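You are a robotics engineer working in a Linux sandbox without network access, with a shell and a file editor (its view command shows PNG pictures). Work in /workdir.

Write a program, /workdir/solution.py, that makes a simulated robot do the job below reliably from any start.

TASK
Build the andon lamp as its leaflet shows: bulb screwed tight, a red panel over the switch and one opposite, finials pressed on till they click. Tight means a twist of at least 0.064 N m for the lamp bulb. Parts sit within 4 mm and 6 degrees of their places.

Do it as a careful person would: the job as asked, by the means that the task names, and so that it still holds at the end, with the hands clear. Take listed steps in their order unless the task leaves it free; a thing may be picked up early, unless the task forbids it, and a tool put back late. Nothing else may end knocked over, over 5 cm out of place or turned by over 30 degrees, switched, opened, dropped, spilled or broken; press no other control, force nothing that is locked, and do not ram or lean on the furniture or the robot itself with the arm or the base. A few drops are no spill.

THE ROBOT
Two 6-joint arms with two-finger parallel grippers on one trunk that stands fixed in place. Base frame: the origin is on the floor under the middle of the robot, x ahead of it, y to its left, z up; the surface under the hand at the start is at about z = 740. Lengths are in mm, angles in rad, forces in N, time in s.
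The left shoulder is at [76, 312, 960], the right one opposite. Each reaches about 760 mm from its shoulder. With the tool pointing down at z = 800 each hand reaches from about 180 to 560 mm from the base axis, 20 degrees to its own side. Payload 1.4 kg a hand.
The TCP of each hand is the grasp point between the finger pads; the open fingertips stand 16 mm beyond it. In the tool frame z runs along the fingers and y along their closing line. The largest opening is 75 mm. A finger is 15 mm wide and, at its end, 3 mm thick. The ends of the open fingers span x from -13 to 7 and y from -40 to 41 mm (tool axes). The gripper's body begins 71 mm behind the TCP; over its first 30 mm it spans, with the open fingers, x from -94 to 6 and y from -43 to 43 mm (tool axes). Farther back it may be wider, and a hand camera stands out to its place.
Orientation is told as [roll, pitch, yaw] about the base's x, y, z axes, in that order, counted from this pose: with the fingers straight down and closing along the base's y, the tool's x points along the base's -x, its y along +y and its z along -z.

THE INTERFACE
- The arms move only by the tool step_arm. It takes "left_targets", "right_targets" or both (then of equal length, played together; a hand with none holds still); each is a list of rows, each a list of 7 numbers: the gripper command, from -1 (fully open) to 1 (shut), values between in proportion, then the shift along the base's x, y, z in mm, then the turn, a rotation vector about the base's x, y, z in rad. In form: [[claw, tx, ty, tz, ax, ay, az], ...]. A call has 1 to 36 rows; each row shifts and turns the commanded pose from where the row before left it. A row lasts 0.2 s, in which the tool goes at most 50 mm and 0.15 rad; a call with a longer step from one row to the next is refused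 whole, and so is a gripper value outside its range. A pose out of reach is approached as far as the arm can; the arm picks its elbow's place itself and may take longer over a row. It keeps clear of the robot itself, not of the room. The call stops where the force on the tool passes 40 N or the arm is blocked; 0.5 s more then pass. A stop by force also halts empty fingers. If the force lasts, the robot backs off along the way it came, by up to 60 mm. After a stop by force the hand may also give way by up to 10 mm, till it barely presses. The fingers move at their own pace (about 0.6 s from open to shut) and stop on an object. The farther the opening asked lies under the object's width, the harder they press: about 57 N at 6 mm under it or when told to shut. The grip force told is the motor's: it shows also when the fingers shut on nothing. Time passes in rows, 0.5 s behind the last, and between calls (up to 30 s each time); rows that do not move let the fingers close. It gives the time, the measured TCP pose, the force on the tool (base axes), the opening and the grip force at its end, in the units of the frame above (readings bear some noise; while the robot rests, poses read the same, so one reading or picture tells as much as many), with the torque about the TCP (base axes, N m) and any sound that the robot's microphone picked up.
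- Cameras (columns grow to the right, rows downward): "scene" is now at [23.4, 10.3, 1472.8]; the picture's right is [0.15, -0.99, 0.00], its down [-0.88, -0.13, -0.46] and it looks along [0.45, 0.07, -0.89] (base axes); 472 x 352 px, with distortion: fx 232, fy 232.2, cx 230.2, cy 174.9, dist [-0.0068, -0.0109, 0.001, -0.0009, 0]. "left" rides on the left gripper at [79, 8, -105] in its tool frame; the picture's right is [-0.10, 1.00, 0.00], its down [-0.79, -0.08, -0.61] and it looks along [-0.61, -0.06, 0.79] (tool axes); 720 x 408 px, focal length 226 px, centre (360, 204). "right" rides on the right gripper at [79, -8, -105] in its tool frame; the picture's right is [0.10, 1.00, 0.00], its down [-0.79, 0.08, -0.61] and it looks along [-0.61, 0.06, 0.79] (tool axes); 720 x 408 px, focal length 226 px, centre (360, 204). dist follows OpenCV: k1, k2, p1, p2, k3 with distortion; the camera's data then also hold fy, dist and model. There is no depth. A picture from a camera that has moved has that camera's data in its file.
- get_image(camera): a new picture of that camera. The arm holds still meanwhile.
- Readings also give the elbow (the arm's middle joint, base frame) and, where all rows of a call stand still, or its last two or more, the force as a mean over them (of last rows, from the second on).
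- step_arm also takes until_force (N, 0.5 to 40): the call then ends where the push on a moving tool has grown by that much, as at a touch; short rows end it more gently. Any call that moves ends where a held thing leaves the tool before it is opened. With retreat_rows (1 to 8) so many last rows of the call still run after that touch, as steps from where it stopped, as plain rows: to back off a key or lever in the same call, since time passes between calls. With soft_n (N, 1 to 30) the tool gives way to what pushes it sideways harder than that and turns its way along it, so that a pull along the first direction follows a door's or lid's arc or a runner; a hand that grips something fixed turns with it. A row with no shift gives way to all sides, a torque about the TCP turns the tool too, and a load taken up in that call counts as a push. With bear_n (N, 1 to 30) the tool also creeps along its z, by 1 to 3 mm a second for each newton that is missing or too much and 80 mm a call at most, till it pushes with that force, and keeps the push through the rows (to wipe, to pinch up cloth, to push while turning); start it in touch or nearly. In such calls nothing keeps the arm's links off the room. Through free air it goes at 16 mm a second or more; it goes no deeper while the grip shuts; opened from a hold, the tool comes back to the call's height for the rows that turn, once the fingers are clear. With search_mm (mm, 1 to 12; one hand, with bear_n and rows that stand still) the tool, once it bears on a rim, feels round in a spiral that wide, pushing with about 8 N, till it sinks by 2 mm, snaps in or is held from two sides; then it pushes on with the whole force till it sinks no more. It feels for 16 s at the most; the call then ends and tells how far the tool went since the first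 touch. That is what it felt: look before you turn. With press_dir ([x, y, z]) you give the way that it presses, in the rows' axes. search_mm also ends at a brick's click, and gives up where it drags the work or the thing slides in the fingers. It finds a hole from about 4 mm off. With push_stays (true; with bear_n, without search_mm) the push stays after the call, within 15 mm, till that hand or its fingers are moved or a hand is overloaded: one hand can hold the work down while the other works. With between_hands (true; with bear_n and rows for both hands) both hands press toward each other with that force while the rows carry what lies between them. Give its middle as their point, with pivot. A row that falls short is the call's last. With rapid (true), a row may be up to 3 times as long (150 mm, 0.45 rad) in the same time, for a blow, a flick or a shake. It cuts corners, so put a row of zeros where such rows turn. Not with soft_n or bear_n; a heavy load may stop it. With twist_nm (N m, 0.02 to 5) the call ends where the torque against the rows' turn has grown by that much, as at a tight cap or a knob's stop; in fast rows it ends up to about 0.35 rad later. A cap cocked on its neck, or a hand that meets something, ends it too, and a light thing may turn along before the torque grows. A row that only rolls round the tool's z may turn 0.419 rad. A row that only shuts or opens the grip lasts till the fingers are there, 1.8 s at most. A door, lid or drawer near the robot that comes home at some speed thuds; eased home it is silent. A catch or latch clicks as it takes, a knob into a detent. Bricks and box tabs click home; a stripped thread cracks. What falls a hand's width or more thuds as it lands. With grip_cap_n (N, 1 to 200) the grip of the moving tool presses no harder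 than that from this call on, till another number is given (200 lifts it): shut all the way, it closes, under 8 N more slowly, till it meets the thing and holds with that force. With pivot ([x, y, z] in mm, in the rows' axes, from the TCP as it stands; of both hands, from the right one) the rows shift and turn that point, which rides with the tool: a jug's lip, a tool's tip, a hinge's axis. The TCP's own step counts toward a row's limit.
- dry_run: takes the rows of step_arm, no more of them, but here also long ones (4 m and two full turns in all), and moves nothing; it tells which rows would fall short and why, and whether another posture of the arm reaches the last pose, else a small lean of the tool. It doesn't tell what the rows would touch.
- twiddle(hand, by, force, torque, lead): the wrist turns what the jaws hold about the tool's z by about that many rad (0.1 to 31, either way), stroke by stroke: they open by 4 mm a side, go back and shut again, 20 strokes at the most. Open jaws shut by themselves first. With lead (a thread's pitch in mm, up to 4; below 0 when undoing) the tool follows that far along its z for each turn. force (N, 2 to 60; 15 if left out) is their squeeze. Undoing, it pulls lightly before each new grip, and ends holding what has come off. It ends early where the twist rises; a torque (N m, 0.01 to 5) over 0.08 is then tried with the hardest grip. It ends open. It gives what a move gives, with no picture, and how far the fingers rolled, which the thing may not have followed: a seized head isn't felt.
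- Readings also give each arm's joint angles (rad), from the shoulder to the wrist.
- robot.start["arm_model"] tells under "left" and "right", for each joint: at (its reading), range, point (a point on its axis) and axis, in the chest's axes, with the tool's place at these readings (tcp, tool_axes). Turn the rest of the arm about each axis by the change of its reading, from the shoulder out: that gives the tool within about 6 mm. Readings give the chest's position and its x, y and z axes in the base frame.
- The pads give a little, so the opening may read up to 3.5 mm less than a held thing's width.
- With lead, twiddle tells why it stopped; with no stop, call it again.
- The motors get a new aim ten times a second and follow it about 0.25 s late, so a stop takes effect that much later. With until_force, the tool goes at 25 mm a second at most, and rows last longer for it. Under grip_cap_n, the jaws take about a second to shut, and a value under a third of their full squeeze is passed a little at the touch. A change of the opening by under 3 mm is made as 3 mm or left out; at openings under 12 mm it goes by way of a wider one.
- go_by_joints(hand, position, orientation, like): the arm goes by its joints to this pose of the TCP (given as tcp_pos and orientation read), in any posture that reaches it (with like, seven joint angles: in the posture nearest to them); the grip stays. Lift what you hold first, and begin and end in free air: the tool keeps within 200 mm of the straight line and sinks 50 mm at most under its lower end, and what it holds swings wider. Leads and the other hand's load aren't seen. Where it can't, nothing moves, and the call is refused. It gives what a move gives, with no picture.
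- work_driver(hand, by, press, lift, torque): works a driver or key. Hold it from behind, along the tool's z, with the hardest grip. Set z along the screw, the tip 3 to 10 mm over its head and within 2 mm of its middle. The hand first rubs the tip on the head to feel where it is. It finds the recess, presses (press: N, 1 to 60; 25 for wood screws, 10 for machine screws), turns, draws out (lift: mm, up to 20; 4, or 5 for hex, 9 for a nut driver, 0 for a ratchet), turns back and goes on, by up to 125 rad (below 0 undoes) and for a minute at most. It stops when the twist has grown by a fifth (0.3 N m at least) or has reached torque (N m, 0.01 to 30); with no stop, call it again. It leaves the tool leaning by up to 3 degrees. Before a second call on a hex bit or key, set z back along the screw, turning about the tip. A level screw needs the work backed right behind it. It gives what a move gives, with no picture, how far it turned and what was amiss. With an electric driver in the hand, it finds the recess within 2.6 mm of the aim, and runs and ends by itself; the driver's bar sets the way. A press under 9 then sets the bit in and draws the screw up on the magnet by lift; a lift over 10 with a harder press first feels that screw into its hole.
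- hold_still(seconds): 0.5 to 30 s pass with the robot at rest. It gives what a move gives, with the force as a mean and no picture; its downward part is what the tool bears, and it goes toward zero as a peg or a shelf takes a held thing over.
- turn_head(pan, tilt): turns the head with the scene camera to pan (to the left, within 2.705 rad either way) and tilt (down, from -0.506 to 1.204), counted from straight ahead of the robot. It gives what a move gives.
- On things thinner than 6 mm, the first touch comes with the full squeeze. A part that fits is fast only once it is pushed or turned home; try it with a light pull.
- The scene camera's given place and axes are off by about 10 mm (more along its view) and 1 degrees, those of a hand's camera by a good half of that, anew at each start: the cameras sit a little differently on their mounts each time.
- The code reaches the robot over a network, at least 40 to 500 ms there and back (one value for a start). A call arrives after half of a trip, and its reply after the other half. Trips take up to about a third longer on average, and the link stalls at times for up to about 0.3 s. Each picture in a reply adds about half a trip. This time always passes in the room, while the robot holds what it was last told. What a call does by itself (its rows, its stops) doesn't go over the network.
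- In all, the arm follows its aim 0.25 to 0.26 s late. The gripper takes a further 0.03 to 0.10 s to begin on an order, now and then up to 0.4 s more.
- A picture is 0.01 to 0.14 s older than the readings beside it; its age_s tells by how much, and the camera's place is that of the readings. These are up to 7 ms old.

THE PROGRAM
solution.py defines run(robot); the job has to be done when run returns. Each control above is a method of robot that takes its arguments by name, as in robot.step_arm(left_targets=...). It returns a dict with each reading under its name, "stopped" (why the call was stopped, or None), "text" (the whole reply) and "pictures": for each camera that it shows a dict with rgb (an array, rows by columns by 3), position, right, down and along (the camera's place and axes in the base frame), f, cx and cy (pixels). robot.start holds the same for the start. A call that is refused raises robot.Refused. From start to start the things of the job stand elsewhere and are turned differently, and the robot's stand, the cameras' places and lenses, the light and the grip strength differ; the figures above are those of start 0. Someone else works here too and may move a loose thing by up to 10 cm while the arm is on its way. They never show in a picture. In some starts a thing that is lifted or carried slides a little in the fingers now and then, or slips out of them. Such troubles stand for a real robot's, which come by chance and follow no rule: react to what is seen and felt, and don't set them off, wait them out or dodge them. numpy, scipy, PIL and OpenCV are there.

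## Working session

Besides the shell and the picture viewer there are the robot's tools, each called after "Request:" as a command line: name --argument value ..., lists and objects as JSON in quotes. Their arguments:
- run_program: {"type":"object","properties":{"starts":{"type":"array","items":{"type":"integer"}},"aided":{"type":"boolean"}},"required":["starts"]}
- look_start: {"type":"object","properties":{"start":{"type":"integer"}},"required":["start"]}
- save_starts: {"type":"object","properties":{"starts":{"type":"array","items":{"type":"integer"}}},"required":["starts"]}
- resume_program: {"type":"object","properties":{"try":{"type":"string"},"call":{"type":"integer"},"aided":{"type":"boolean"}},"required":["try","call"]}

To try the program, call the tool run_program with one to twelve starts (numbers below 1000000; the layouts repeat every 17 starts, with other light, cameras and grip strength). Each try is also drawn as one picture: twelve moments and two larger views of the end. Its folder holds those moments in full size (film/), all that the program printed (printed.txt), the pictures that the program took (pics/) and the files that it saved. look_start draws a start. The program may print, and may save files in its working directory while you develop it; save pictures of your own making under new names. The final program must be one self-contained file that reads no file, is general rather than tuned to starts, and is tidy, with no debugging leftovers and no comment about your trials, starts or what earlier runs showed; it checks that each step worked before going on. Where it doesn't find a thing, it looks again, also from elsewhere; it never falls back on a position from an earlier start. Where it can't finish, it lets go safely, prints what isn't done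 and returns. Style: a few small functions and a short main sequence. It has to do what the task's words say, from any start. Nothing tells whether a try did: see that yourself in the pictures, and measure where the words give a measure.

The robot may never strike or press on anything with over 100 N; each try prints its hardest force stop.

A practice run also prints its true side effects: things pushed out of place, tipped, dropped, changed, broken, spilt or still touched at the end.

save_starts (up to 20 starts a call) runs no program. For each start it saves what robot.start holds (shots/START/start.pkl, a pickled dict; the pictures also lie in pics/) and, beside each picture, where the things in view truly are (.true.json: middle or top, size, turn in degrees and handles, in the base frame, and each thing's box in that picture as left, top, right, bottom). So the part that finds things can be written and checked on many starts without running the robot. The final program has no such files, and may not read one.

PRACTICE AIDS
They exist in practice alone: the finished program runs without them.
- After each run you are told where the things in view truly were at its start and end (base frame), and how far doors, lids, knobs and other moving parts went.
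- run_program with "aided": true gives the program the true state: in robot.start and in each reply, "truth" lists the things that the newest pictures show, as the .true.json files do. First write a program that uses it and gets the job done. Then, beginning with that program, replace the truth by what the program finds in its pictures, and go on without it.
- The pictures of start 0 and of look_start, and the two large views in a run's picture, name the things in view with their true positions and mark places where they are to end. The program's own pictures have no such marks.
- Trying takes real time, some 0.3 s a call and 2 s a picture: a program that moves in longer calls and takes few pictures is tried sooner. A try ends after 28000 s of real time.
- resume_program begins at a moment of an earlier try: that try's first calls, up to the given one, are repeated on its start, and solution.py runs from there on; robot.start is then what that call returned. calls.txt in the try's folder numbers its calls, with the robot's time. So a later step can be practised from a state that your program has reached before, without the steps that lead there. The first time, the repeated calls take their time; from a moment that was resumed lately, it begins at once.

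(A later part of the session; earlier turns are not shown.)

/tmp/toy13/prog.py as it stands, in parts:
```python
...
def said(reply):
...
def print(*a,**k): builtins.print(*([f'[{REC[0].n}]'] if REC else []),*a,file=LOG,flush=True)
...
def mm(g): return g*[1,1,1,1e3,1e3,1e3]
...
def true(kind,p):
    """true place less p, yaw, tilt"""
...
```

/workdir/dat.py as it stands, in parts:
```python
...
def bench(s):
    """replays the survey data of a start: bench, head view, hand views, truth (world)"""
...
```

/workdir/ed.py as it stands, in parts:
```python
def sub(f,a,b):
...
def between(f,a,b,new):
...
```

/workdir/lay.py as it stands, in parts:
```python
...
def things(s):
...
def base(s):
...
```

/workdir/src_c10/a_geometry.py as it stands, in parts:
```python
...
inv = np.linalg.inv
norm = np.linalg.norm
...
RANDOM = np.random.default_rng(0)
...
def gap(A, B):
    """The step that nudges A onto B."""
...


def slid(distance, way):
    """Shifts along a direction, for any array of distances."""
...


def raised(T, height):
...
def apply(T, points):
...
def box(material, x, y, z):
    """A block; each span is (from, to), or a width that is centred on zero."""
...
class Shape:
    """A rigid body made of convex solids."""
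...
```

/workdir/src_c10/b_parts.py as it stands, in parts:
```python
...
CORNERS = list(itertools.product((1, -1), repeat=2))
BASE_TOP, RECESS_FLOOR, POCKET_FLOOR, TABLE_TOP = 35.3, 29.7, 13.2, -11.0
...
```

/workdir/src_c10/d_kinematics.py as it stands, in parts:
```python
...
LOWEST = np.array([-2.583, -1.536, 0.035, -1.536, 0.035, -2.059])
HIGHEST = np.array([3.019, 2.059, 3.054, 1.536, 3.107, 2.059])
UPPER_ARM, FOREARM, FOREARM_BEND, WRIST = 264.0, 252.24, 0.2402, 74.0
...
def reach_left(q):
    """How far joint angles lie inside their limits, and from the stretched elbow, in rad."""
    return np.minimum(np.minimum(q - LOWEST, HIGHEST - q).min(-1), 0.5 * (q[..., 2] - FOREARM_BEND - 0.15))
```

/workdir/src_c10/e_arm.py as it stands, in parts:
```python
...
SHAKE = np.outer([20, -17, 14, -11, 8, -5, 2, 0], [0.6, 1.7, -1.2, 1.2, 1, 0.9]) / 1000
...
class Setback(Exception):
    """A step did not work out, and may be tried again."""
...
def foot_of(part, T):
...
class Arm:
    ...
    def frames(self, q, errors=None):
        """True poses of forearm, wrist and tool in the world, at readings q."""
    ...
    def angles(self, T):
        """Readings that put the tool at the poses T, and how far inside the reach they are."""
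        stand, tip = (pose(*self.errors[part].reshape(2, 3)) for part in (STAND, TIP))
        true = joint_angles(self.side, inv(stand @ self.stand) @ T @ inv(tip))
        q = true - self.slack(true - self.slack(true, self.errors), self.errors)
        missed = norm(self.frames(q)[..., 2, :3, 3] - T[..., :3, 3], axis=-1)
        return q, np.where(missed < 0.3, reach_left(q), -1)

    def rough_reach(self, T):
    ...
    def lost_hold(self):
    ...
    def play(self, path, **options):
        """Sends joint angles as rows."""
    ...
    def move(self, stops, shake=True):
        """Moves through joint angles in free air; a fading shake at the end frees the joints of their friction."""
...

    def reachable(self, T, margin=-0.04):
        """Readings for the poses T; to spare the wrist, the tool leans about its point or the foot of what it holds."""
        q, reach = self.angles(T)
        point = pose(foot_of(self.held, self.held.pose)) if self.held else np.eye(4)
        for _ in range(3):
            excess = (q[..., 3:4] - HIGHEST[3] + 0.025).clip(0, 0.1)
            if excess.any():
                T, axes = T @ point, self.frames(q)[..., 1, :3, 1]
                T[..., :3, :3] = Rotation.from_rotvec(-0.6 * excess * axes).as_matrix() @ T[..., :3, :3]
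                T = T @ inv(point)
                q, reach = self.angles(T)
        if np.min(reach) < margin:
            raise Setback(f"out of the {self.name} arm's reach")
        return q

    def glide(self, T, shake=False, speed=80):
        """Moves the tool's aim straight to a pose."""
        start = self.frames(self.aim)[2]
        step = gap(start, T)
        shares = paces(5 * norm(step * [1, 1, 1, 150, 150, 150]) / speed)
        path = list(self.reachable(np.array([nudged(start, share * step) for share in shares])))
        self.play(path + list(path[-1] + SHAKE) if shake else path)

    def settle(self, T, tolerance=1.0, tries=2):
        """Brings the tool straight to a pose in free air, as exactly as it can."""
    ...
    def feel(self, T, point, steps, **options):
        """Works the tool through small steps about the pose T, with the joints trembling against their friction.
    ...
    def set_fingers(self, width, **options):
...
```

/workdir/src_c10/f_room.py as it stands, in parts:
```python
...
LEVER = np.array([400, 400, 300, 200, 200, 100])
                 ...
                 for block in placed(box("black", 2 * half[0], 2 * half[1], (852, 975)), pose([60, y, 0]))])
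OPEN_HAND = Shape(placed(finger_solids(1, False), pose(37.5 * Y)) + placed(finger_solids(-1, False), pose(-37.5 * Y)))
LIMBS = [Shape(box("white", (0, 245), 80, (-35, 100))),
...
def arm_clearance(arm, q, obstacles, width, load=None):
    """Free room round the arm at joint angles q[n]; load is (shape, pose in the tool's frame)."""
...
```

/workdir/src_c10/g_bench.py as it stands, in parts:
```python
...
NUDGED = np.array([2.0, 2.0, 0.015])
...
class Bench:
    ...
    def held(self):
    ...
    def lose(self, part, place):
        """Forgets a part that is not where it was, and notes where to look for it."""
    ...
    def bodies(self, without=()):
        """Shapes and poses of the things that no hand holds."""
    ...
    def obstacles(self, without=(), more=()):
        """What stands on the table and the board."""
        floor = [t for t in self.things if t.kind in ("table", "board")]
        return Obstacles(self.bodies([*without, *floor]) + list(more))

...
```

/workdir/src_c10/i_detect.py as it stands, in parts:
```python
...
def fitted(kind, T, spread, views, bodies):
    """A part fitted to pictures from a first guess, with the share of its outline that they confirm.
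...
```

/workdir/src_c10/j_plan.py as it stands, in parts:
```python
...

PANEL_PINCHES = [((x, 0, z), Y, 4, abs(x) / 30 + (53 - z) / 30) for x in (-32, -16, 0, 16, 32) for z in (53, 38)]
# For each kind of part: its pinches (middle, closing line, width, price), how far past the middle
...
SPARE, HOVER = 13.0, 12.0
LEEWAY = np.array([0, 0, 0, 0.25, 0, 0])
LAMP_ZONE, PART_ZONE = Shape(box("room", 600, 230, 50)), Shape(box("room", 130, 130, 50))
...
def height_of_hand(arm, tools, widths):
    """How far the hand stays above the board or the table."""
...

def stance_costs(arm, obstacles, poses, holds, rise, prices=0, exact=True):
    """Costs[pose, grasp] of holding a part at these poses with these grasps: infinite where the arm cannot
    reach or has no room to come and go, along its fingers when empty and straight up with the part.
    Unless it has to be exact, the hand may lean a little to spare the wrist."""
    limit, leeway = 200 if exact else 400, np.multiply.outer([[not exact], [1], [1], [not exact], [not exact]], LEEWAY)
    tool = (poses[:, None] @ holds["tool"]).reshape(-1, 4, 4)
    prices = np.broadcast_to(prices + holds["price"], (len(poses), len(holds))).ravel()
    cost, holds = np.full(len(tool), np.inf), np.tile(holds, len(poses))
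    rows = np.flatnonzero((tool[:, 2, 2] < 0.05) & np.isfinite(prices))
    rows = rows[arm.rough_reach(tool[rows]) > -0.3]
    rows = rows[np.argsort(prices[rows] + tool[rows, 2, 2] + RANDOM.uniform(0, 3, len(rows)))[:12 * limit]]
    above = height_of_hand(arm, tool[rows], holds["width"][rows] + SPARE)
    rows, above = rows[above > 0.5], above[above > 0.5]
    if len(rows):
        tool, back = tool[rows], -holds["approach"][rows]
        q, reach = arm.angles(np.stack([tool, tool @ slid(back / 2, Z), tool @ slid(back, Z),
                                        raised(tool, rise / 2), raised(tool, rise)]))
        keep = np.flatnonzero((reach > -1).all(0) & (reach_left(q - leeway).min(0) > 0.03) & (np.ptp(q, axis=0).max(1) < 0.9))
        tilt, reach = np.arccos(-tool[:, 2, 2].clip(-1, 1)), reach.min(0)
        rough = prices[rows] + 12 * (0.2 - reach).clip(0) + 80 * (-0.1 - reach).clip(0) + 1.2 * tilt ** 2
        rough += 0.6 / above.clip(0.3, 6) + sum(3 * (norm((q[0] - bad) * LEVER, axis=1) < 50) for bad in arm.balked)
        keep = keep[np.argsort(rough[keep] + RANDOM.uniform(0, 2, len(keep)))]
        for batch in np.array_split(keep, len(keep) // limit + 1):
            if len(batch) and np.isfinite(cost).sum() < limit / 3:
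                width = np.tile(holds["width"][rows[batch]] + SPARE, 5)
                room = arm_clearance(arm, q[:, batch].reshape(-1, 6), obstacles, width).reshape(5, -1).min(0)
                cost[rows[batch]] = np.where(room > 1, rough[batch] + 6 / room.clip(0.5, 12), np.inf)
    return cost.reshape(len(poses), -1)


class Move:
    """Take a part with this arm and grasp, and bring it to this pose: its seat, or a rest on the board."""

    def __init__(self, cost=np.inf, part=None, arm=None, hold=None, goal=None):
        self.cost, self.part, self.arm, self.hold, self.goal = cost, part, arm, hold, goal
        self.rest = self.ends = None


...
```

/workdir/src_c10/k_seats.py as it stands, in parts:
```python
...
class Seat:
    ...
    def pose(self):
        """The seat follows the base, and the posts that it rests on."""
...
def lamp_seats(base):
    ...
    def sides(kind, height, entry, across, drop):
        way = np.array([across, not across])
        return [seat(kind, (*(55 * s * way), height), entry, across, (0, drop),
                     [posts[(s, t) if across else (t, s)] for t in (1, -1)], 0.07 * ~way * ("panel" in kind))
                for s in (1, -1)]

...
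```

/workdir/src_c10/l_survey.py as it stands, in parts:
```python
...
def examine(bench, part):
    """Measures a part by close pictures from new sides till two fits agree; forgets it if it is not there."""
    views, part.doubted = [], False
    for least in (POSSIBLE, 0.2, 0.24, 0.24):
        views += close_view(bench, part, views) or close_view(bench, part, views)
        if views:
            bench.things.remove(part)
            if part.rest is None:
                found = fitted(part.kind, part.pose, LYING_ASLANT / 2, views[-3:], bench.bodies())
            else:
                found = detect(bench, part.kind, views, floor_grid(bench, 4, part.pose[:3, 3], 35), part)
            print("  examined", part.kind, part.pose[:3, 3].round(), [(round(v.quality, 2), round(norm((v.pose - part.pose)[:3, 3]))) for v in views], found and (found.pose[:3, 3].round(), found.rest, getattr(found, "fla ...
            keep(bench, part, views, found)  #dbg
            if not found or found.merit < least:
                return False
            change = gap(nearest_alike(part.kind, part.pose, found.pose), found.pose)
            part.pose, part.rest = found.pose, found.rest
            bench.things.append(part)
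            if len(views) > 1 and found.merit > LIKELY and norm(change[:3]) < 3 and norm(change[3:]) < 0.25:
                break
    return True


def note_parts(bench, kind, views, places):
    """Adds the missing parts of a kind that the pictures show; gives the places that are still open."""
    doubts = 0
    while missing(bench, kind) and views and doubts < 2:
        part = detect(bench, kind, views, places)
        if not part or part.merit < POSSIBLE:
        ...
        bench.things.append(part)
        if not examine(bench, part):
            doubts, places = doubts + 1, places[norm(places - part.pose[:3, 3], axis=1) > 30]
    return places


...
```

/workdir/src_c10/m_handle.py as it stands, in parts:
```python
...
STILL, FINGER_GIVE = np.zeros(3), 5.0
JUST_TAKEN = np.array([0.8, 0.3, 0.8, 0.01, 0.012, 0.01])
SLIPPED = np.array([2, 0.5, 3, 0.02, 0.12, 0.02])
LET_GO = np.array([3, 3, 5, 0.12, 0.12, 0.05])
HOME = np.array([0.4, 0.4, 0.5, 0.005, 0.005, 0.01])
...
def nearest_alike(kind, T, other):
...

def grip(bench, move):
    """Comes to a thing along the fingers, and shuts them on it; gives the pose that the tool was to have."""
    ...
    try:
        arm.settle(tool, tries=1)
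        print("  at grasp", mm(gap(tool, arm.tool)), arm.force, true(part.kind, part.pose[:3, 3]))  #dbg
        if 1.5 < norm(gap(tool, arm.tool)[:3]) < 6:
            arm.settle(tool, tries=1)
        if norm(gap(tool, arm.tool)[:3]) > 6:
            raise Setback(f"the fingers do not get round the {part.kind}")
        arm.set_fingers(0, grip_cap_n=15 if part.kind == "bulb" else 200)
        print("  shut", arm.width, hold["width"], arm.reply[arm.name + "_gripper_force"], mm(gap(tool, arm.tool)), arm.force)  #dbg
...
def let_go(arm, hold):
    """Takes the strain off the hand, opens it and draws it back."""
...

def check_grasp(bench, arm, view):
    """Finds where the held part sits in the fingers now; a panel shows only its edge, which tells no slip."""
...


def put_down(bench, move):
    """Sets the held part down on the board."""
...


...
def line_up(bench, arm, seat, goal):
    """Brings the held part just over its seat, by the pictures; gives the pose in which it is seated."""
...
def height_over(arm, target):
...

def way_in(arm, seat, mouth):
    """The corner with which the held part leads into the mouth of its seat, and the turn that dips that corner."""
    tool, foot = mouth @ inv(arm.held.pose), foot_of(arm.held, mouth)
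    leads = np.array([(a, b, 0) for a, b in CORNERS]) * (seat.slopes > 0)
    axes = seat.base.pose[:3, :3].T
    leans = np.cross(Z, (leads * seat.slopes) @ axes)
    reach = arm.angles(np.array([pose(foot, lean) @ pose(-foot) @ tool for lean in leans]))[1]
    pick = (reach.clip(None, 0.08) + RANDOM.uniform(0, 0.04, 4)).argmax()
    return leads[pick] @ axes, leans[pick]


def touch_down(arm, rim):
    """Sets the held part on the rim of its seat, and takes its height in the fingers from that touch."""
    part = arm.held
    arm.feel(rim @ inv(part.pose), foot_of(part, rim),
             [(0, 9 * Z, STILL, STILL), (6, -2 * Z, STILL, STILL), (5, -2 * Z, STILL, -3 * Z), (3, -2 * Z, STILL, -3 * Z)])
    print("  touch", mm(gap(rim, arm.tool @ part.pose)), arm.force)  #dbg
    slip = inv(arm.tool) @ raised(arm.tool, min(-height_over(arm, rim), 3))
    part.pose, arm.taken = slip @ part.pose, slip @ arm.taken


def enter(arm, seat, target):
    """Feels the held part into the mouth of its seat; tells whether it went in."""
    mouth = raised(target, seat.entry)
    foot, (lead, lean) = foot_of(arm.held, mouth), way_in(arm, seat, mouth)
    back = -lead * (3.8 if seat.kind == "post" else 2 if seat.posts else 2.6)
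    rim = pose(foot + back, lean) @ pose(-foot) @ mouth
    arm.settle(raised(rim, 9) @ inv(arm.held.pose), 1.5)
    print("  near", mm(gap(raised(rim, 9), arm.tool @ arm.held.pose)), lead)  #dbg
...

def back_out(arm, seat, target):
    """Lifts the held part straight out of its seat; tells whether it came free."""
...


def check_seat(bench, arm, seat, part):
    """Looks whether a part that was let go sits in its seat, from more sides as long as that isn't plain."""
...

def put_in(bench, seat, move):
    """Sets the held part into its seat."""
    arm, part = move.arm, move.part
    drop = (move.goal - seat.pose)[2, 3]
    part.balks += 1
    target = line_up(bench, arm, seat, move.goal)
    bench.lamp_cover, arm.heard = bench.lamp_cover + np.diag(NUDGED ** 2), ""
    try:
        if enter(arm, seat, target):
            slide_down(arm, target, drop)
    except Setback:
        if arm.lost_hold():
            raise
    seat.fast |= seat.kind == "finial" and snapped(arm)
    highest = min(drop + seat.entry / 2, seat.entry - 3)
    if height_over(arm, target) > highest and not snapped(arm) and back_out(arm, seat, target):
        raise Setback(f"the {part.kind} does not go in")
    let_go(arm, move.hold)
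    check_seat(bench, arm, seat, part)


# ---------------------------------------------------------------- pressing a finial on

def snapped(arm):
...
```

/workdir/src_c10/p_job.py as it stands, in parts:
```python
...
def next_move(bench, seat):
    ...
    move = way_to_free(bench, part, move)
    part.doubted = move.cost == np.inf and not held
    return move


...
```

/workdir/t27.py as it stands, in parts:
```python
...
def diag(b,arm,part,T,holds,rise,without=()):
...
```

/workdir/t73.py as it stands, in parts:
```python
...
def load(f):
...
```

```bash
cd /workdir; cat > e1.py <<'EOF'
from ed import *
# 1 panel entry
between('src/m_handle.py','def way_in(','def touch_down(','''def way_in(arm, seat, mouth):
    """The corner with which the held part leads into the mouth of its seat, and the turn that dips that corner."""
    tool, foot = mouth @ inv(arm.held.pose), foot_of(arm.held, mouth)
    leads = np.array([(a, b, 0) for a, b in CORNERS]) * (seat.slopes > 0)
    axes = seat.base.pose[:3, :3].T
    leans = np.cross(Z, (leads * seat.slopes) @ axes)
    reach = arm.angles(np.array([pose(foot, lean) @ pose(-foot) @ tool for lean in leans]))[1]
    pick = (reach.clip(None, 0.08) + RANDOM.uniform(0, 0.04, 4)).argmax()
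    return leads[pick] @ axes, leans[pick]


def poise(arm, mouth, shift, lean):
    """Holds the part a little over the pose in which it first touches the mouth of its seat, and gives that pose."""
    foot = foot_of(arm.held, mouth)
    rim = pose(foot + shift, lean) @ pose(-foot) @ mouth
    arm.settle(raised(rim, 9) @ inv(arm.held.pose), 1.5)
    print("  near", mm(gap(raised(rim, 9), arm.tool @ arm.held.pose)), shift)  #dbg
    return rim


def work(arm, T, steps):
    """Works the held part through steps about the pose T; gives how high above that pose it ends."""
    arm.feel(T @ inv(arm.held.pose), foot_of(arm.held, T), steps)
    print("  work", mm(gap(T, arm.tool @ arm.held.pose)), steps[-1][3], arm.force, arm.torque * 100, said(arm.reply))  #dbg
    return height_over(arm, T)


''')
between('src/m_handle.py','def touch_down(','def back_out(','''def into_hole(arm, seat, mouth):
    """Sets a part on the rim of its hole, takes its height in the fingers from that touch, and sweeps a corner in."""
    part, (lead, lean) = arm.held, way_in(arm, seat, mouth)
    back = -lead * (3.8 if seat.kind == "post" else 2.6)
    height = work(arm, poise(arm, mouth, back, lean), [(0, 9 * Z, STILL, STILL), (6, -2 * Z, STILL, STILL),
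                                                       (5, -2 * Z, STILL, -3 * Z), (3, -2 * Z, STILL, -3 * Z)])
    slip = inv(arm.tool) @ raised(arm.tool, min(-height, 3))
    part.pose, arm.taken = slip @ part.pose, slip @ arm.taken
    return work(arm, mouth, [(0, back - Z, lean, -3 * Z), (10, lead - Z, lean, lead - 3 * Z),
                             (6, -2 * Z, STILL, 0.5 * lead - 3 * Z), (8, -4 * Z, STILL, -3 * Z)]) < -3.5


def into_grooves(arm, seat, mouth):
    """Dips a panel's near corner, and wags it across the groove till it drops; then the far corner likewise."""
    mouth = pose(RANDOM.normal(0, 1.2) * (arm.held.balks > 2) * mouth[:3, 1]) @ mouth
    lead, wag = -mouth[:3, 0] * np.sign(mouth[:3, 0] @ arm.tool[:3, :3] @ [0.3, 0, 1]), mouth[:3, 1]
    back, lean = -1.3 * lead, 0.07 * np.cross(Z, lead)
    poise(arm, mouth, back, lean)
    steps = [(0, back + 9 * Z, lean, STILL), (6, back - Z, lean, STILL), (3, back - Z + 3 * wag, lean, -0.5 * Z),
             (5, back - Z - 3 * wag, lean, -0.8 * Z), (3, -Z, lean, 0.3 * lead - 0.8 * Z),
             (4, lead - Z + 2.5 * wag, 0.7 * lean, 0.7 * lead - Z),
             (5, lead - Z - 2.5 * wag, 0.3 * lean, 0.7 * lead - 1.5 * Z),
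             (5, 2 * wag - Z, STILL, 0.3 * lead - 2 * Z), (5, -2 * Z, STILL, -2 * Z)]
    deeper = [(0, -2 * Z, STILL, -2 * Z), (7, -15 * Z, STILL, -Z), (4, -15 * Z, STILL, -Z)]
    return work(arm, mouth, steps) < -4 and work(arm, mouth, deeper) < -10


def onto_pins(arm, seat, mouth):
    """Lowers a rail or a finial onto the pins, whose tips lead it."""
    poise(arm, mouth, STILL, STILL)
    steps = [(0, 9 * Z, STILL, STILL), (6, -Z, STILL, STILL), (5, -Z, STILL, STILL), (5, -7 * Z, STILL, STILL),
             (4, -11 * Z, STILL, -Z), (6, -min(15, seat.entry + 3) * Z, STILL, -Z)]
    return work(arm, mouth, steps) < -min(7.5, seat.entry - 3)


def slide_down(arm, target, drop):
    """Wiggles the held part down its seat till it is this high above it, or sinks no more."""
    sway, push = 1.5 * target[:3, 0] * ("panel" in arm.held.kind), 0.5
    while push < 6 and height_over(arm, target) > drop + 0.5:
        before = height_over(arm, target)
        heights = np.linspace(before, max(before - 15 if before < 55 else 45, drop - 2), 5)
        rows, sides = 2 + int(before - heights[-1]) // 16, np.array([0, 1, -1, 1, -1]) * (before < 55)
        steps = [(rows * (k > 0), heights[k] * Z, STILL, sides[k] * sway - push * Z) for k in range(5)]
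        after = work(arm, target, steps + [(4, heights[-1] * Z, STILL, -push * Z)])
        push += 2 * (after > heights[-1] + 3) + 3 * (after > before - 1)


def is_in(arm, seat, target, drop):
    """Whether the held part has sunk deep enough to be let go, and a panel has stayed in line with its grooves."""
    off = gap(target, arm.tool @ arm.held.pose)[:3]
    beside = "panel" in seat.kind and abs(off @ target[:3, 1]) > 5
    return off[2] < min(drop + seat.entry / 2, seat.entry - 3) and not beside


''')
between('src/m_handle.py','def put_in(','# ---------------------------------------------------------------- pressing','''def put_in(bench, seat, move):
    """Sets the held part into its seat."""
    arm, part, drop = move.arm, move.part, (move.goal - seat.pose)[2, 3]
    enter = into_grooves if "panel" in seat.kind else onto_pins if seat.posts else into_hole
    part.balks += 1
    target = line_up(bench, arm, seat, move.goal)
    bench.lamp_cover, arm.heard = bench.lamp_cover + np.diag(NUDGED ** 2), ""
    try:
        if enter(arm, seat, raised(target, seat.entry)):
            slide_down(arm, target, drop)
    except Setback:
        if arm.lost_hold():
            raise
    seat.fast |= seat.kind == "finial" and snapped(arm)
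    if not (is_in(arm, seat, target, drop) or snapped(arm)) and back_out(arm, seat, target):
        raise Setback(f"the {part.kind} does not go in")
    let_go(arm, move.hold)
    check_seat(bench, arm, seat, part)


''')
sub('src/k_seats.py','''                     [posts[(s, t) if across else (t, s)] for t in (1, -1)], 0.07 * ~way * ("panel" in kind))
                for s in (1, -1)]''','''                     [posts[(s, t) if across else (t, s)] for t in (1, -1)]) for s in (1, -1)]''')
sub('src/j_plan.py','abs(x) / 30 + (53 - z) / 30)','abs(x) / 30 + (53 - z) / 6)')
# 2 check_grasp
between('src/m_handle.py','def check_grasp(','def put_down(','''def grasp_fit(bench, arm, view, spread, swing=0.0, sunk=0.0):
    """The held part fitted to a picture; it may have swung about the pads or sunk between them by about so much."""
    tool = arm.tool
    T, hinge = raised(tool @ arm.taken, -0.75 * sunk), tool[:3, 1]
    ways = np.c_[block_diag(tool[:3, :3], tool[:3, :3]) * spread, sunk * np.r_[Z, STILL],
                 swing * np.r_[np.cross(hinge, T[:3, 3] - apply(tool, 9 * Z)), hinge]]
    return fitted(arm.held.kind, T, ways @ ways.T, [view], bench.bodies())


def check_grasp(bench, arm, view):
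    """Finds where the held part sits in the fingers now."""
    part, fit = arm.held, functools.partial(grasp_fit, bench, arm, view)
    if "panel" in part.kind:
        swing = 0.08 * (part.balks > 1)
        firm, slipped = fit(EDGE_ON, swing), fit(EDGE_ON, swing, 4)
        moved = (firm.pose - slipped.pose)[2, 3] > 3 and slipped.share > firm.share - 0.03
        if max(firm.share, slipped.share) < 0.45:
            slipped = fit(EDGE_ON, 0.5, 4)
            moved = slipped.share > firm.share + 0.15
    else:
        swing, firm, slipped = 0, fit(JUST_TAKEN), fit(SLIPPED, sunk=4)
        moved = slipped.share > max(firm.share + 0.1, 0.4)
    print("  grasp", moved, round(firm.share, 2), round(slipped.share, 2), round(firm.length), mm(gap(arm.tool @ arm.taken, firm.pose)), mm(gap(arm.tool @ arm.taken, slipped.pose)))  #dbg
    part.pose = inv(arm.tool) @ (slipped if moved else firm).pose
    arm.taken = part.pose if moved or swing else arm.taken


''')
sub('src/m_handle.py','''SLIPPED = np.array([2, 0.5, 3, 0.02, 0.12, 0.02])
''','''SLIPPED = np.array([2, 0.5, 1.5, 0.02, 0.12, 0.02])
EDGE_ON = np.array([0.8, 0.3, 0.8, 0.01, 0.005, 0.01])
''')
# 3 reach lean
sub('src/d_kinematics.py','FOREARM_BEND - 0.15))','FOREARM_BEND - 0.2))')
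sub('src/e_arm.py','return q, np.where(missed < 0.3, reach_left(q), -1)','return q, reach_left(q) - missed / 300')
between('src/e_arm.py','    def reachable(','    def glide(','''    def leaned(self, T):
        """Like angles; but to spare wrist and elbow, the tool leans about its point or the foot of what it holds."""
        q, reach = self.angles(T)
        point = pose(foot_of(self.held, self.held.pose)) if self.held else np.eye(4)
        for _ in range(3):
            _, wrist, tool = np.moveaxis(self.frames(q), -3, 0)
            slack = (UPPER_ARM + FOREARM) * (1 - np.cos((q[..., 2] - FOREARM_BEND) / 2))
            stretch = (5 - slack + norm((tool - T)[..., :3, 3], axis=-1)) / 240
            lean = np.maximum(0.6 * (q[..., 3] - HIGHEST[3] + 0.025), stretch).clip(0, 0.06)
            if lean.any():
                T = T @ point
                T[..., :3, :3] = Rotation.from_rotvec(-lean[..., None] * wrist[..., :3, 1]).as_matrix() @ T[..., :3, :3]
                T = T @ inv(point)
                q, reach = self.angles(T)
        return q, reach

    def reachable(self, T, margin=-0.04):
        q, reach = self.leaned(T)
        if np.min(reach) < margin:
            raise Setback(f"out of the {self.name} arm's reach")
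        return q

''')
between('src/j_plan.py','def stance_costs(','class Move:','''def stance_costs(arm, obstacles, poses, holds, rise, prices=0, exact=True):
    """Costs[pose, grasp] of holding a part at these poses with these grasps: infinite where the arm cannot
    reach or has no room to come and go, along its fingers when empty and straight up with the part.
    Unless it has to be exact, the hand may lean a little to spare the wrist."""
    limit, leeway = 200 if exact else 400, 0.25 * np.array([[not exact], [1], [1], [not exact], [not exact]])
    tool = (poses[:, None] @ holds["tool"]).reshape(-1, 4, 4)
    prices = np.broadcast_to(prices + holds["price"], (len(poses), len(holds))).ravel()
    cost, holds = np.full(len(tool), np.inf), np.tile(holds, len(poses))
    rows = np.flatnonzero((tool[:, 2, 2] < 0.05) & np.isfinite(prices))
    rows = rows[arm.rough_reach(tool[rows]) > -0.3]
    rows = rows[np.argsort(prices[rows] + tool[rows, 2, 2] + RANDOM.uniform(0, 3, len(rows)))[:12 * limit]]
    above = height_of_hand(arm, tool[rows], holds["width"][rows] + SPARE)
    rows, above = rows[above > 0.5], above[above > 0.5]
    if len(rows):
        tool, back = tool[rows], -holds["approach"][rows]
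        stances = np.stack([tool, tool @ slid(back / 2, Z), tool @ slid(back, Z), raised(tool, rise / 2), raised(tool, rise)])
        q, reach = arm.angles(stances)
        fair = (reach > 0.03 - leeway) & ((q > LOWEST + 0.03) & (q < HIGHEST - 0.03 + LEANING)).all(2)
        keep = np.flatnonzero(fair.all(0) & (np.ptp(q, axis=0).max(1) < 0.9))
        tilt, reach = np.arccos(-tool[:, 2, 2].clip(-1, 1)), reach.min(0)
        rough = prices[rows] + 12 * (0.2 - reach).clip(0) + 80 * (-0.1 - reach).clip(0) + 1.2 * tilt ** 2
        rough += 0.6 / above.clip(0.3, 6) + sum(3 * (norm((q[0] - bad) * LEVER, axis=1) < 50) for bad in arm.balked)
        keep = keep[np.argsort(rough[keep] + RANDOM.uniform(0, 2, len(keep)))]
        for batch in np.array_split(keep, len(keep) // limit + 1):
            if len(batch) and np.isfinite(cost).sum() < limit / 3:
                q, reach = arm.leaned(stances[:, batch].reshape(-1, 4, 4))
                room = arm_clearance(arm, q, obstacles, np.tile(holds["width"][rows[batch]] + SPARE, 5))
                room = (room * (reach > 0)).reshape(5, -1).min(0)
                cost[rows[batch]] = np.where(room > 1, rough[batch] + 6 / room.clip(0.5, 12), np.inf)
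    return cost.reshape(len(poses), -1)


''')
sub('src/j_plan.py','LEEWAY = np.array([0, 0, 0, 0.25, 0, 0])','LEANING = np.array([0, 0, 0, 0.25, 0, 0])')
# 4 kerb
sub('src/f_room.py','OPEN_HAND = ','''KERB = Shape([box("light", x, y, (TABLE_TOP, -3))[0] for x, y in (
    ((-209.4, -206), 898), ((124.8, 128.2), 898), ((-209, 128), (445.5, 449)), ((-209, 128), (-449, -445.5)))])
OPEN_HAND = ''')
sub('src/g_bench.py','''        """What stands on the table and the board."""''','''        """What stands on the table and the board, and the board's edge."""''')
sub('src/g_bench.py','self.bodies([*without, *floor]) + list(more))','self.bodies([*without, *floor]) + [(KERB, np.eye(4)), *more])')
# 5 grip settle
sub('src/m_handle.py','''def grip(bench, move):''','''def close_in(arm, tool):
    """Brings the open fingers round a thing, leading the aim by what they fall short; tells whether they got there."""
    arm.glide(tool, shake=True)
    goal = arm.aim
    for tolerance in (1.5, 3, 4.5):
        if tolerance < norm(gap(tool, arm.tool)[:3]) < 12:
            print("  short", mm(gap(tool, arm.tool)), arm.force)  #dbg
            arm.play(arm.aim + 0.7 * (goal - arm.q) + np.r_[SHAKE[-1:], SHAKE])
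    there = norm(gap(tool, arm.tool)[:3]) < 6
    arm.aim = arm.q if there else arm.aim
    return there


def grip(bench, move):''')
between('src/m_handle.py','''        arm.settle(tool, tries=1)
        print("  at grasp"''','''            raise Setback(f"the fingers do not get round''','''        if not close_in(arm, tool):
''')
sub('src/m_handle.py','''        arm.set_fingers(0, grip_cap_n=15 if''','''        print("  at grasp", mm(gap(tool, arm.tool)), arm.force, true(part.kind, part.pose[:3, 3]))  #dbg
        arm.set_fingers(0, grip_cap_n=15 if''')
# 6 doubts
sub('src/p_job.py','    part.doubted = move.cost == np.inf and not held\n','    part.doubted = move.cost == np.inf and not held and part.rest is not None\n')
sub('src/l_survey.py','''        if not examine(bench, part):
            bench.lose(part, part.pose[:3, 3])''','''        if not any(examine(bench, part) for _ in range(1 + (part.rest is None))):
            bench.lose(part, part.pose[:3, 3])''')
sub('src/l_survey.py','''            if not found or found.merit < least:
                return False
            change = gap(nearest_alike(part.kind, part.pose, found.pose), found.pose)
            part.pose, part.rest = found.pose, found.rest
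            bench.things.append(part)
''','''            bench.things.append(part)
            if not found or found.merit < least:
                return False
            change = gap(nearest_alike(part.kind, part.pose, found.pose), found.pose)
            part.pose, part.rest = found.pose, found.rest
''')
sub('src/l_survey.py','till two fits agree; forgets it if it is not there."""','till two fits agree; tells whether it is there."""')
sub('src/l_survey.py','''        if not examine(bench, part):
            doubts, places''','''        if not examine(bench, part):
            bench.things.remove(part)
            doubts, places''')
EOF
python e1.py; grep -n "angles(" src/*.py | grep -v "def "; grep -n "> -1\b" src/*.py; sed -n 30,60p src/h_find.py; cat mk.py
```

```text
src/e_arm.py:67:        self.q = joint_angles(self.side, tool @ TOOL_DOWN)
src/e_arm.py:90:        true = joint_angles(self.side, inv(stand @ self.stand) @ T @ inv(tip))
src/e_arm.py:96:        q = joint_angles(self.side, inv(self.stand) @ T)
src/e_arm.py:163:        q, reach = self.angles(T)
src/e_arm.py:174:                q, reach = self.angles(T)
src/h_find.py:38:    q, reach = arm.angles(tools)
src/j_plan.py:112:        q, reach = arm.angles(stances)
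src/m_handle.py:73:        arm.balked.append(arm.angles(tool)[0])
src/m_handle.py:194:    reach = arm.angles(np.array([pose(foot, lean) @ pose(-foot) @ tool for lean in leans]))[1]
src/m_handle.py:333:        q, reach = arm.angles(finial.pose @ holds["tool"])
src/m_handle.py:359:        arm.balked.append(arm.angles(tool)[0])
src/m_handle.py:373:        q, reach = arm.angles(np.stack([tools, tools @ slid(-45, Z)]))

def viewpoints(bench, arm, points, wish, distance):
    """Reachable, roomy joint angles from which the hand camera looks at the points that are wished for."""
    n = 3000
    turns = spin(2, RANDOM.uniform(-np.pi, np.pi, n)) @ spin(1, RANDOM.normal(0, 0.4, n))
    tools = turns @ spin(0, RANDOM.normal(0, 0.3, n)) @ TOOL_DOWN
    spot = arm.mount[:3, 3] + np.outer(RANDOM.uniform(*distance, n), [-0.25, 0, 0.97])
    tools[:, :3, 3] = points[RANDOM.choice(len(points), n, p=wish / wish.sum())] - apply_each(tools, spot)
    q, reach = arm.angles(tools)
    q = q[(reach > 0.08) & (tools[:, 2, 3] > distance[0] - 115)][:150]
    return q[arm_clearance(arm, q, Obstacles(bench.bodies(), ROOMY), arm.width) >= ROOMY]


def best_viewpoint(bench, arms, points, wish, distance, liking):
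    """The arm and joint angles with which a hand camera shows most of the points that are wished for."""
    best, wanted = (0, None, None), wish > 0.05 * wish.max()
    for arm in arms:
        hand = [(shape, inv(arm.mount) @ T) for shape, T in arm.hand()]
        change = abs(bench.other(arm).q - PARKED).max() > 0.1
        for q in viewpoints(bench, arm, points, wish, distance)[:40]:
            camera = arm.frames(q)[2] @ arm.mount
            bodies = [(shape, inv(camera) @ T) for shape, T in bench.bodies(bench.loose())] + hand
            worth = wish[wanted] @ insight(arm.lens, camera, points[wanted], bodies) * liking(camera[:3, 3])
            worth /= 1 + 0.1 * abs(q - arm.q).max() + 0.4 * change
            if worth > best[0]:
                best = worth, arm, q
    return best[1:]
"""mk.py -> final file; mk.py - -> with debugging; mk.py RUNDIR CALL -> for resume_program; mk.py exp.py"""
import glob,sys
s=''.join(open(f).read() for f in sorted(glob.glob('/workdir/src/[a-z]_*.py'))); a=sys.argv[1:]
if a:
    s+='\n'+open('/workdir/hooks.py').read()+(open(a[0]).read() if a[0].endswith('.py') else '')
    s+='''
_run=run
def run(robot):
    open('prog.py','w').write(open('/workdir/solution.py').read())
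    REC.append(rec.Rec(robot))
    try: _run(REC[0])
    except SystemExit: pass
    except Exception: print(traceback.format_exc()); builtins.print('CRASH')
'''
else: s=''.join(l for l in s.splitlines(True) if '#dbg' not in l)
open('/workdir/solution.py','w').write(s); compile(s,'solution.py','exec'); print(s.count('\n'),'lines')
```

```bash
cd /workdir; python mk.py -; cat dbg.py | head -40; ls held | sed 's/_[0-9]*.pkl//' | sort | uniq -c; cat t66.py
cat > t78.py <<'EOF'
from dbg import *
import sys
from t73 import load
G=check_grasp.__globals__; G['print']=lambda *a:0
for s in sys.argv[1:]:
    for f in sorted(glob.glob(f'held/{s}_*.pkl'),key=lambda f:int(f.split('_')[-1][:-4])):
        b,a,v,taken,tr=load(f); tool=a.tool; T=tool@taken; k=a.held.kind; o=''
        for balks,drop in ((1,0),(2,0),(2,6)):
            a.taken=inv(tool)@raised(T,drop); a.held.balks=balks
            check_grasp(b,a,v); P=tool@a.held.pose; e=tr[0]-P[:3,3]
            o+=' | %5.1f %5.1f'%(e@T[:3,0],e[2])
        e=tr[0]-T[:3,3]
        print(s,f.split('_')[-1][:-4],'before %5.1f %5.1f tilt %d'%(e@T[:3,0],e[2],tr[2]),o,flush=True)
EOF
```

```text
2481 lines
from dat import *
def rd(run,s): return glob.glob(f'/workdir/runs/{int(run):03d}_start{s}')[0]
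def states(run,s): return sorted(int(f.split('state')[1][:-4]) for f in glob.glob(rd(run,s)+'/state*.pkl'))
def restore(run,s,n,C): return rec.restore(rd(run,s)+f'/state{n}.pkl',globals(),types.SimpleNamespace(start=rec.unstrip(C[0][2])))
def view_at(b,C,u):
    for a in b.arms: a.read([c[2] for c in C[:u] if 'left_tcp_pos' in c[2]][-1])
    cam=C[u][1]['camera']; return b.arms[cam=='right'],View(rec.unstrip(C[u][2])['pictures'][cam])
def survey_views(run,s):
    C=rec.calls(run,s); n=states(run,s)[0]; b,_=restore(run,s,n,C); b.found=b.loose(); b.things=[t for t in b.things if t not in b.found]; V=[]
    for u in range(6,n+1):
        if C[u][0]=='get_image' and C[u][1]['camera']!='scene':
            a,v=view_at(b,C,u); b.look(a,view=v); v.n=u
            if v.placed: V.append(study(b,v))
    return b,V
def pics(run,s,ns,cols=2,scale=1,box=None):
    C=rec.calls(run,s); ims=[]
    for n in ns:
        while C[n][0]!='get_image': n+=1
        im=list(rec.unstrip(C[n][2])['pictures'].values())[0]['rgb']; im=np.ascontiguousarray(im[::-1,::-1] if im.shape[1]>700 else im)
        ims.append(zoom(im,box or (0,0,9999,9999),scale,.8))
    sheet(ims,cols,labels=ns)
def crop(v,p,r,s=200):
    c=apply(inv(v.pose),np.array(p,float)); uv=v.project(c); r=r*v.f/max(c[2],1)
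    return cv2.warpAffine(v.rgb,np.array([[-2*r/s,0,uv[0]+r],[0,-2*r/s,uv[1]+r]]),(s,s),flags=cv2.INTER_CUBIC|cv2.WARP_INVERSE_MAP) if c[2]>20 and v.holds(uv) else None
     32 28_81
     32 28_84
     32 28_86
     32 28_91
from dbg import *
np.set_printoptions(precision=2,suppress=True,linewidth=200)
for s,n in ((94,483),(93,460),(86,494),(84,528)):
  C=rec.calls(25,s); b,seats=restore(25,s,n,C); b.seats=seats
  p=max([t for t in b.things if t.kind=='cream panel' and not t.seated],key=lambda t:t.pose[0,3]); print(s,p.pose[:3,3],inv(b.arms[0].stand)[:3,3],b.arms[0].errors[ZERO],b.arms[0].errors[STAND])
  h=grasps('cream panel'); tool=p.pose@h['tool']; ok=tool[:,2,2]<.05; h,tool=h[ok],tool[ok]; ob=b.obstacles([p])
  arm=b.arms[0]
  back=-h['approach']; q,reach=arm.angles(np.stack([tool,tool@slid(back/2,Z),tool@slid(back,Z),raised(tool,15),raised(tool,30)]))
  ex=(q[...,3]-HIGHEST[3]).max(0); good=(reach>-1).all(0)&(reach_left(q-[0,0,0,1,0,0]).min(0)>0.03)
  room=arm_clearance(arm,np.nan_to_num(q).reshape(-1,6),ob,17).reshape(5,-1).min(0)
  for k in [k for k in np.argsort(ex) if good[k]][:5]: print('  ',h['middle'][k],np.degrees(np.arctan2(tool[k,1,2],-tool[k,2,2])).round(),np.sign(tool[k,0,1]),q[0,k],q[:,k,3]-HIGHEST[3],room[k].round(1))
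```

```bash
cd /workdir; export OMP_NUM_THREADS=1; (timeout 550 python t78.py 28_81 28_84 > /tmp/o1.txt 2>&1 &) ; timeout 550 python t78.py 28_86 28_91 > /tmp/o2.txt 2>&1; sleep 20; cat /tmp/o1.txt /tmp/o2.txt
```

```text
Traceback (most recent call last):
  File "/workdir/t78.py", line 10, in <module>
    check_grasp(b,a,v); P=tool@a.held.pose; e=tr[0]-P[:3,3]
    ~~~~~~~~~~~^^^^^^^
  File "/workdir/src/m_handle.py", line 121, in check_grasp
    print("  grasp", moved, round(firm.share, 2), round(slipped.share, 2), round(firm.length), mm(gap(arm.tool @ arm.taken, firm.pose)), mm(gap(arm.tool @ arm.taken, slipped.pose)))  #dbg
                                                                                               ^^
NameError: name 'mm' is not defined
Traceback (most recent call last):
  File "/workdir/t78.py", line 10, in <module>
    check_grasp(b,a,v); P=tool@a.held.pose; e=tr[0]-P[:3,3]
    ~~~~~~~~~~~^^^^^^^
  File "/workdir/src/m_handle.py", line 121, in check_grasp
    print("  grasp", moved, round(firm.share, 2), round(slipped.share, 2), round(firm.length), mm(gap(arm.tool @ arm.taken, firm.pose)), mm(gap(arm.tool @ arm.taken, slipped.pose)))  #dbg
                                                                                               ^^
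NameError: name 'mm' is not defined
```

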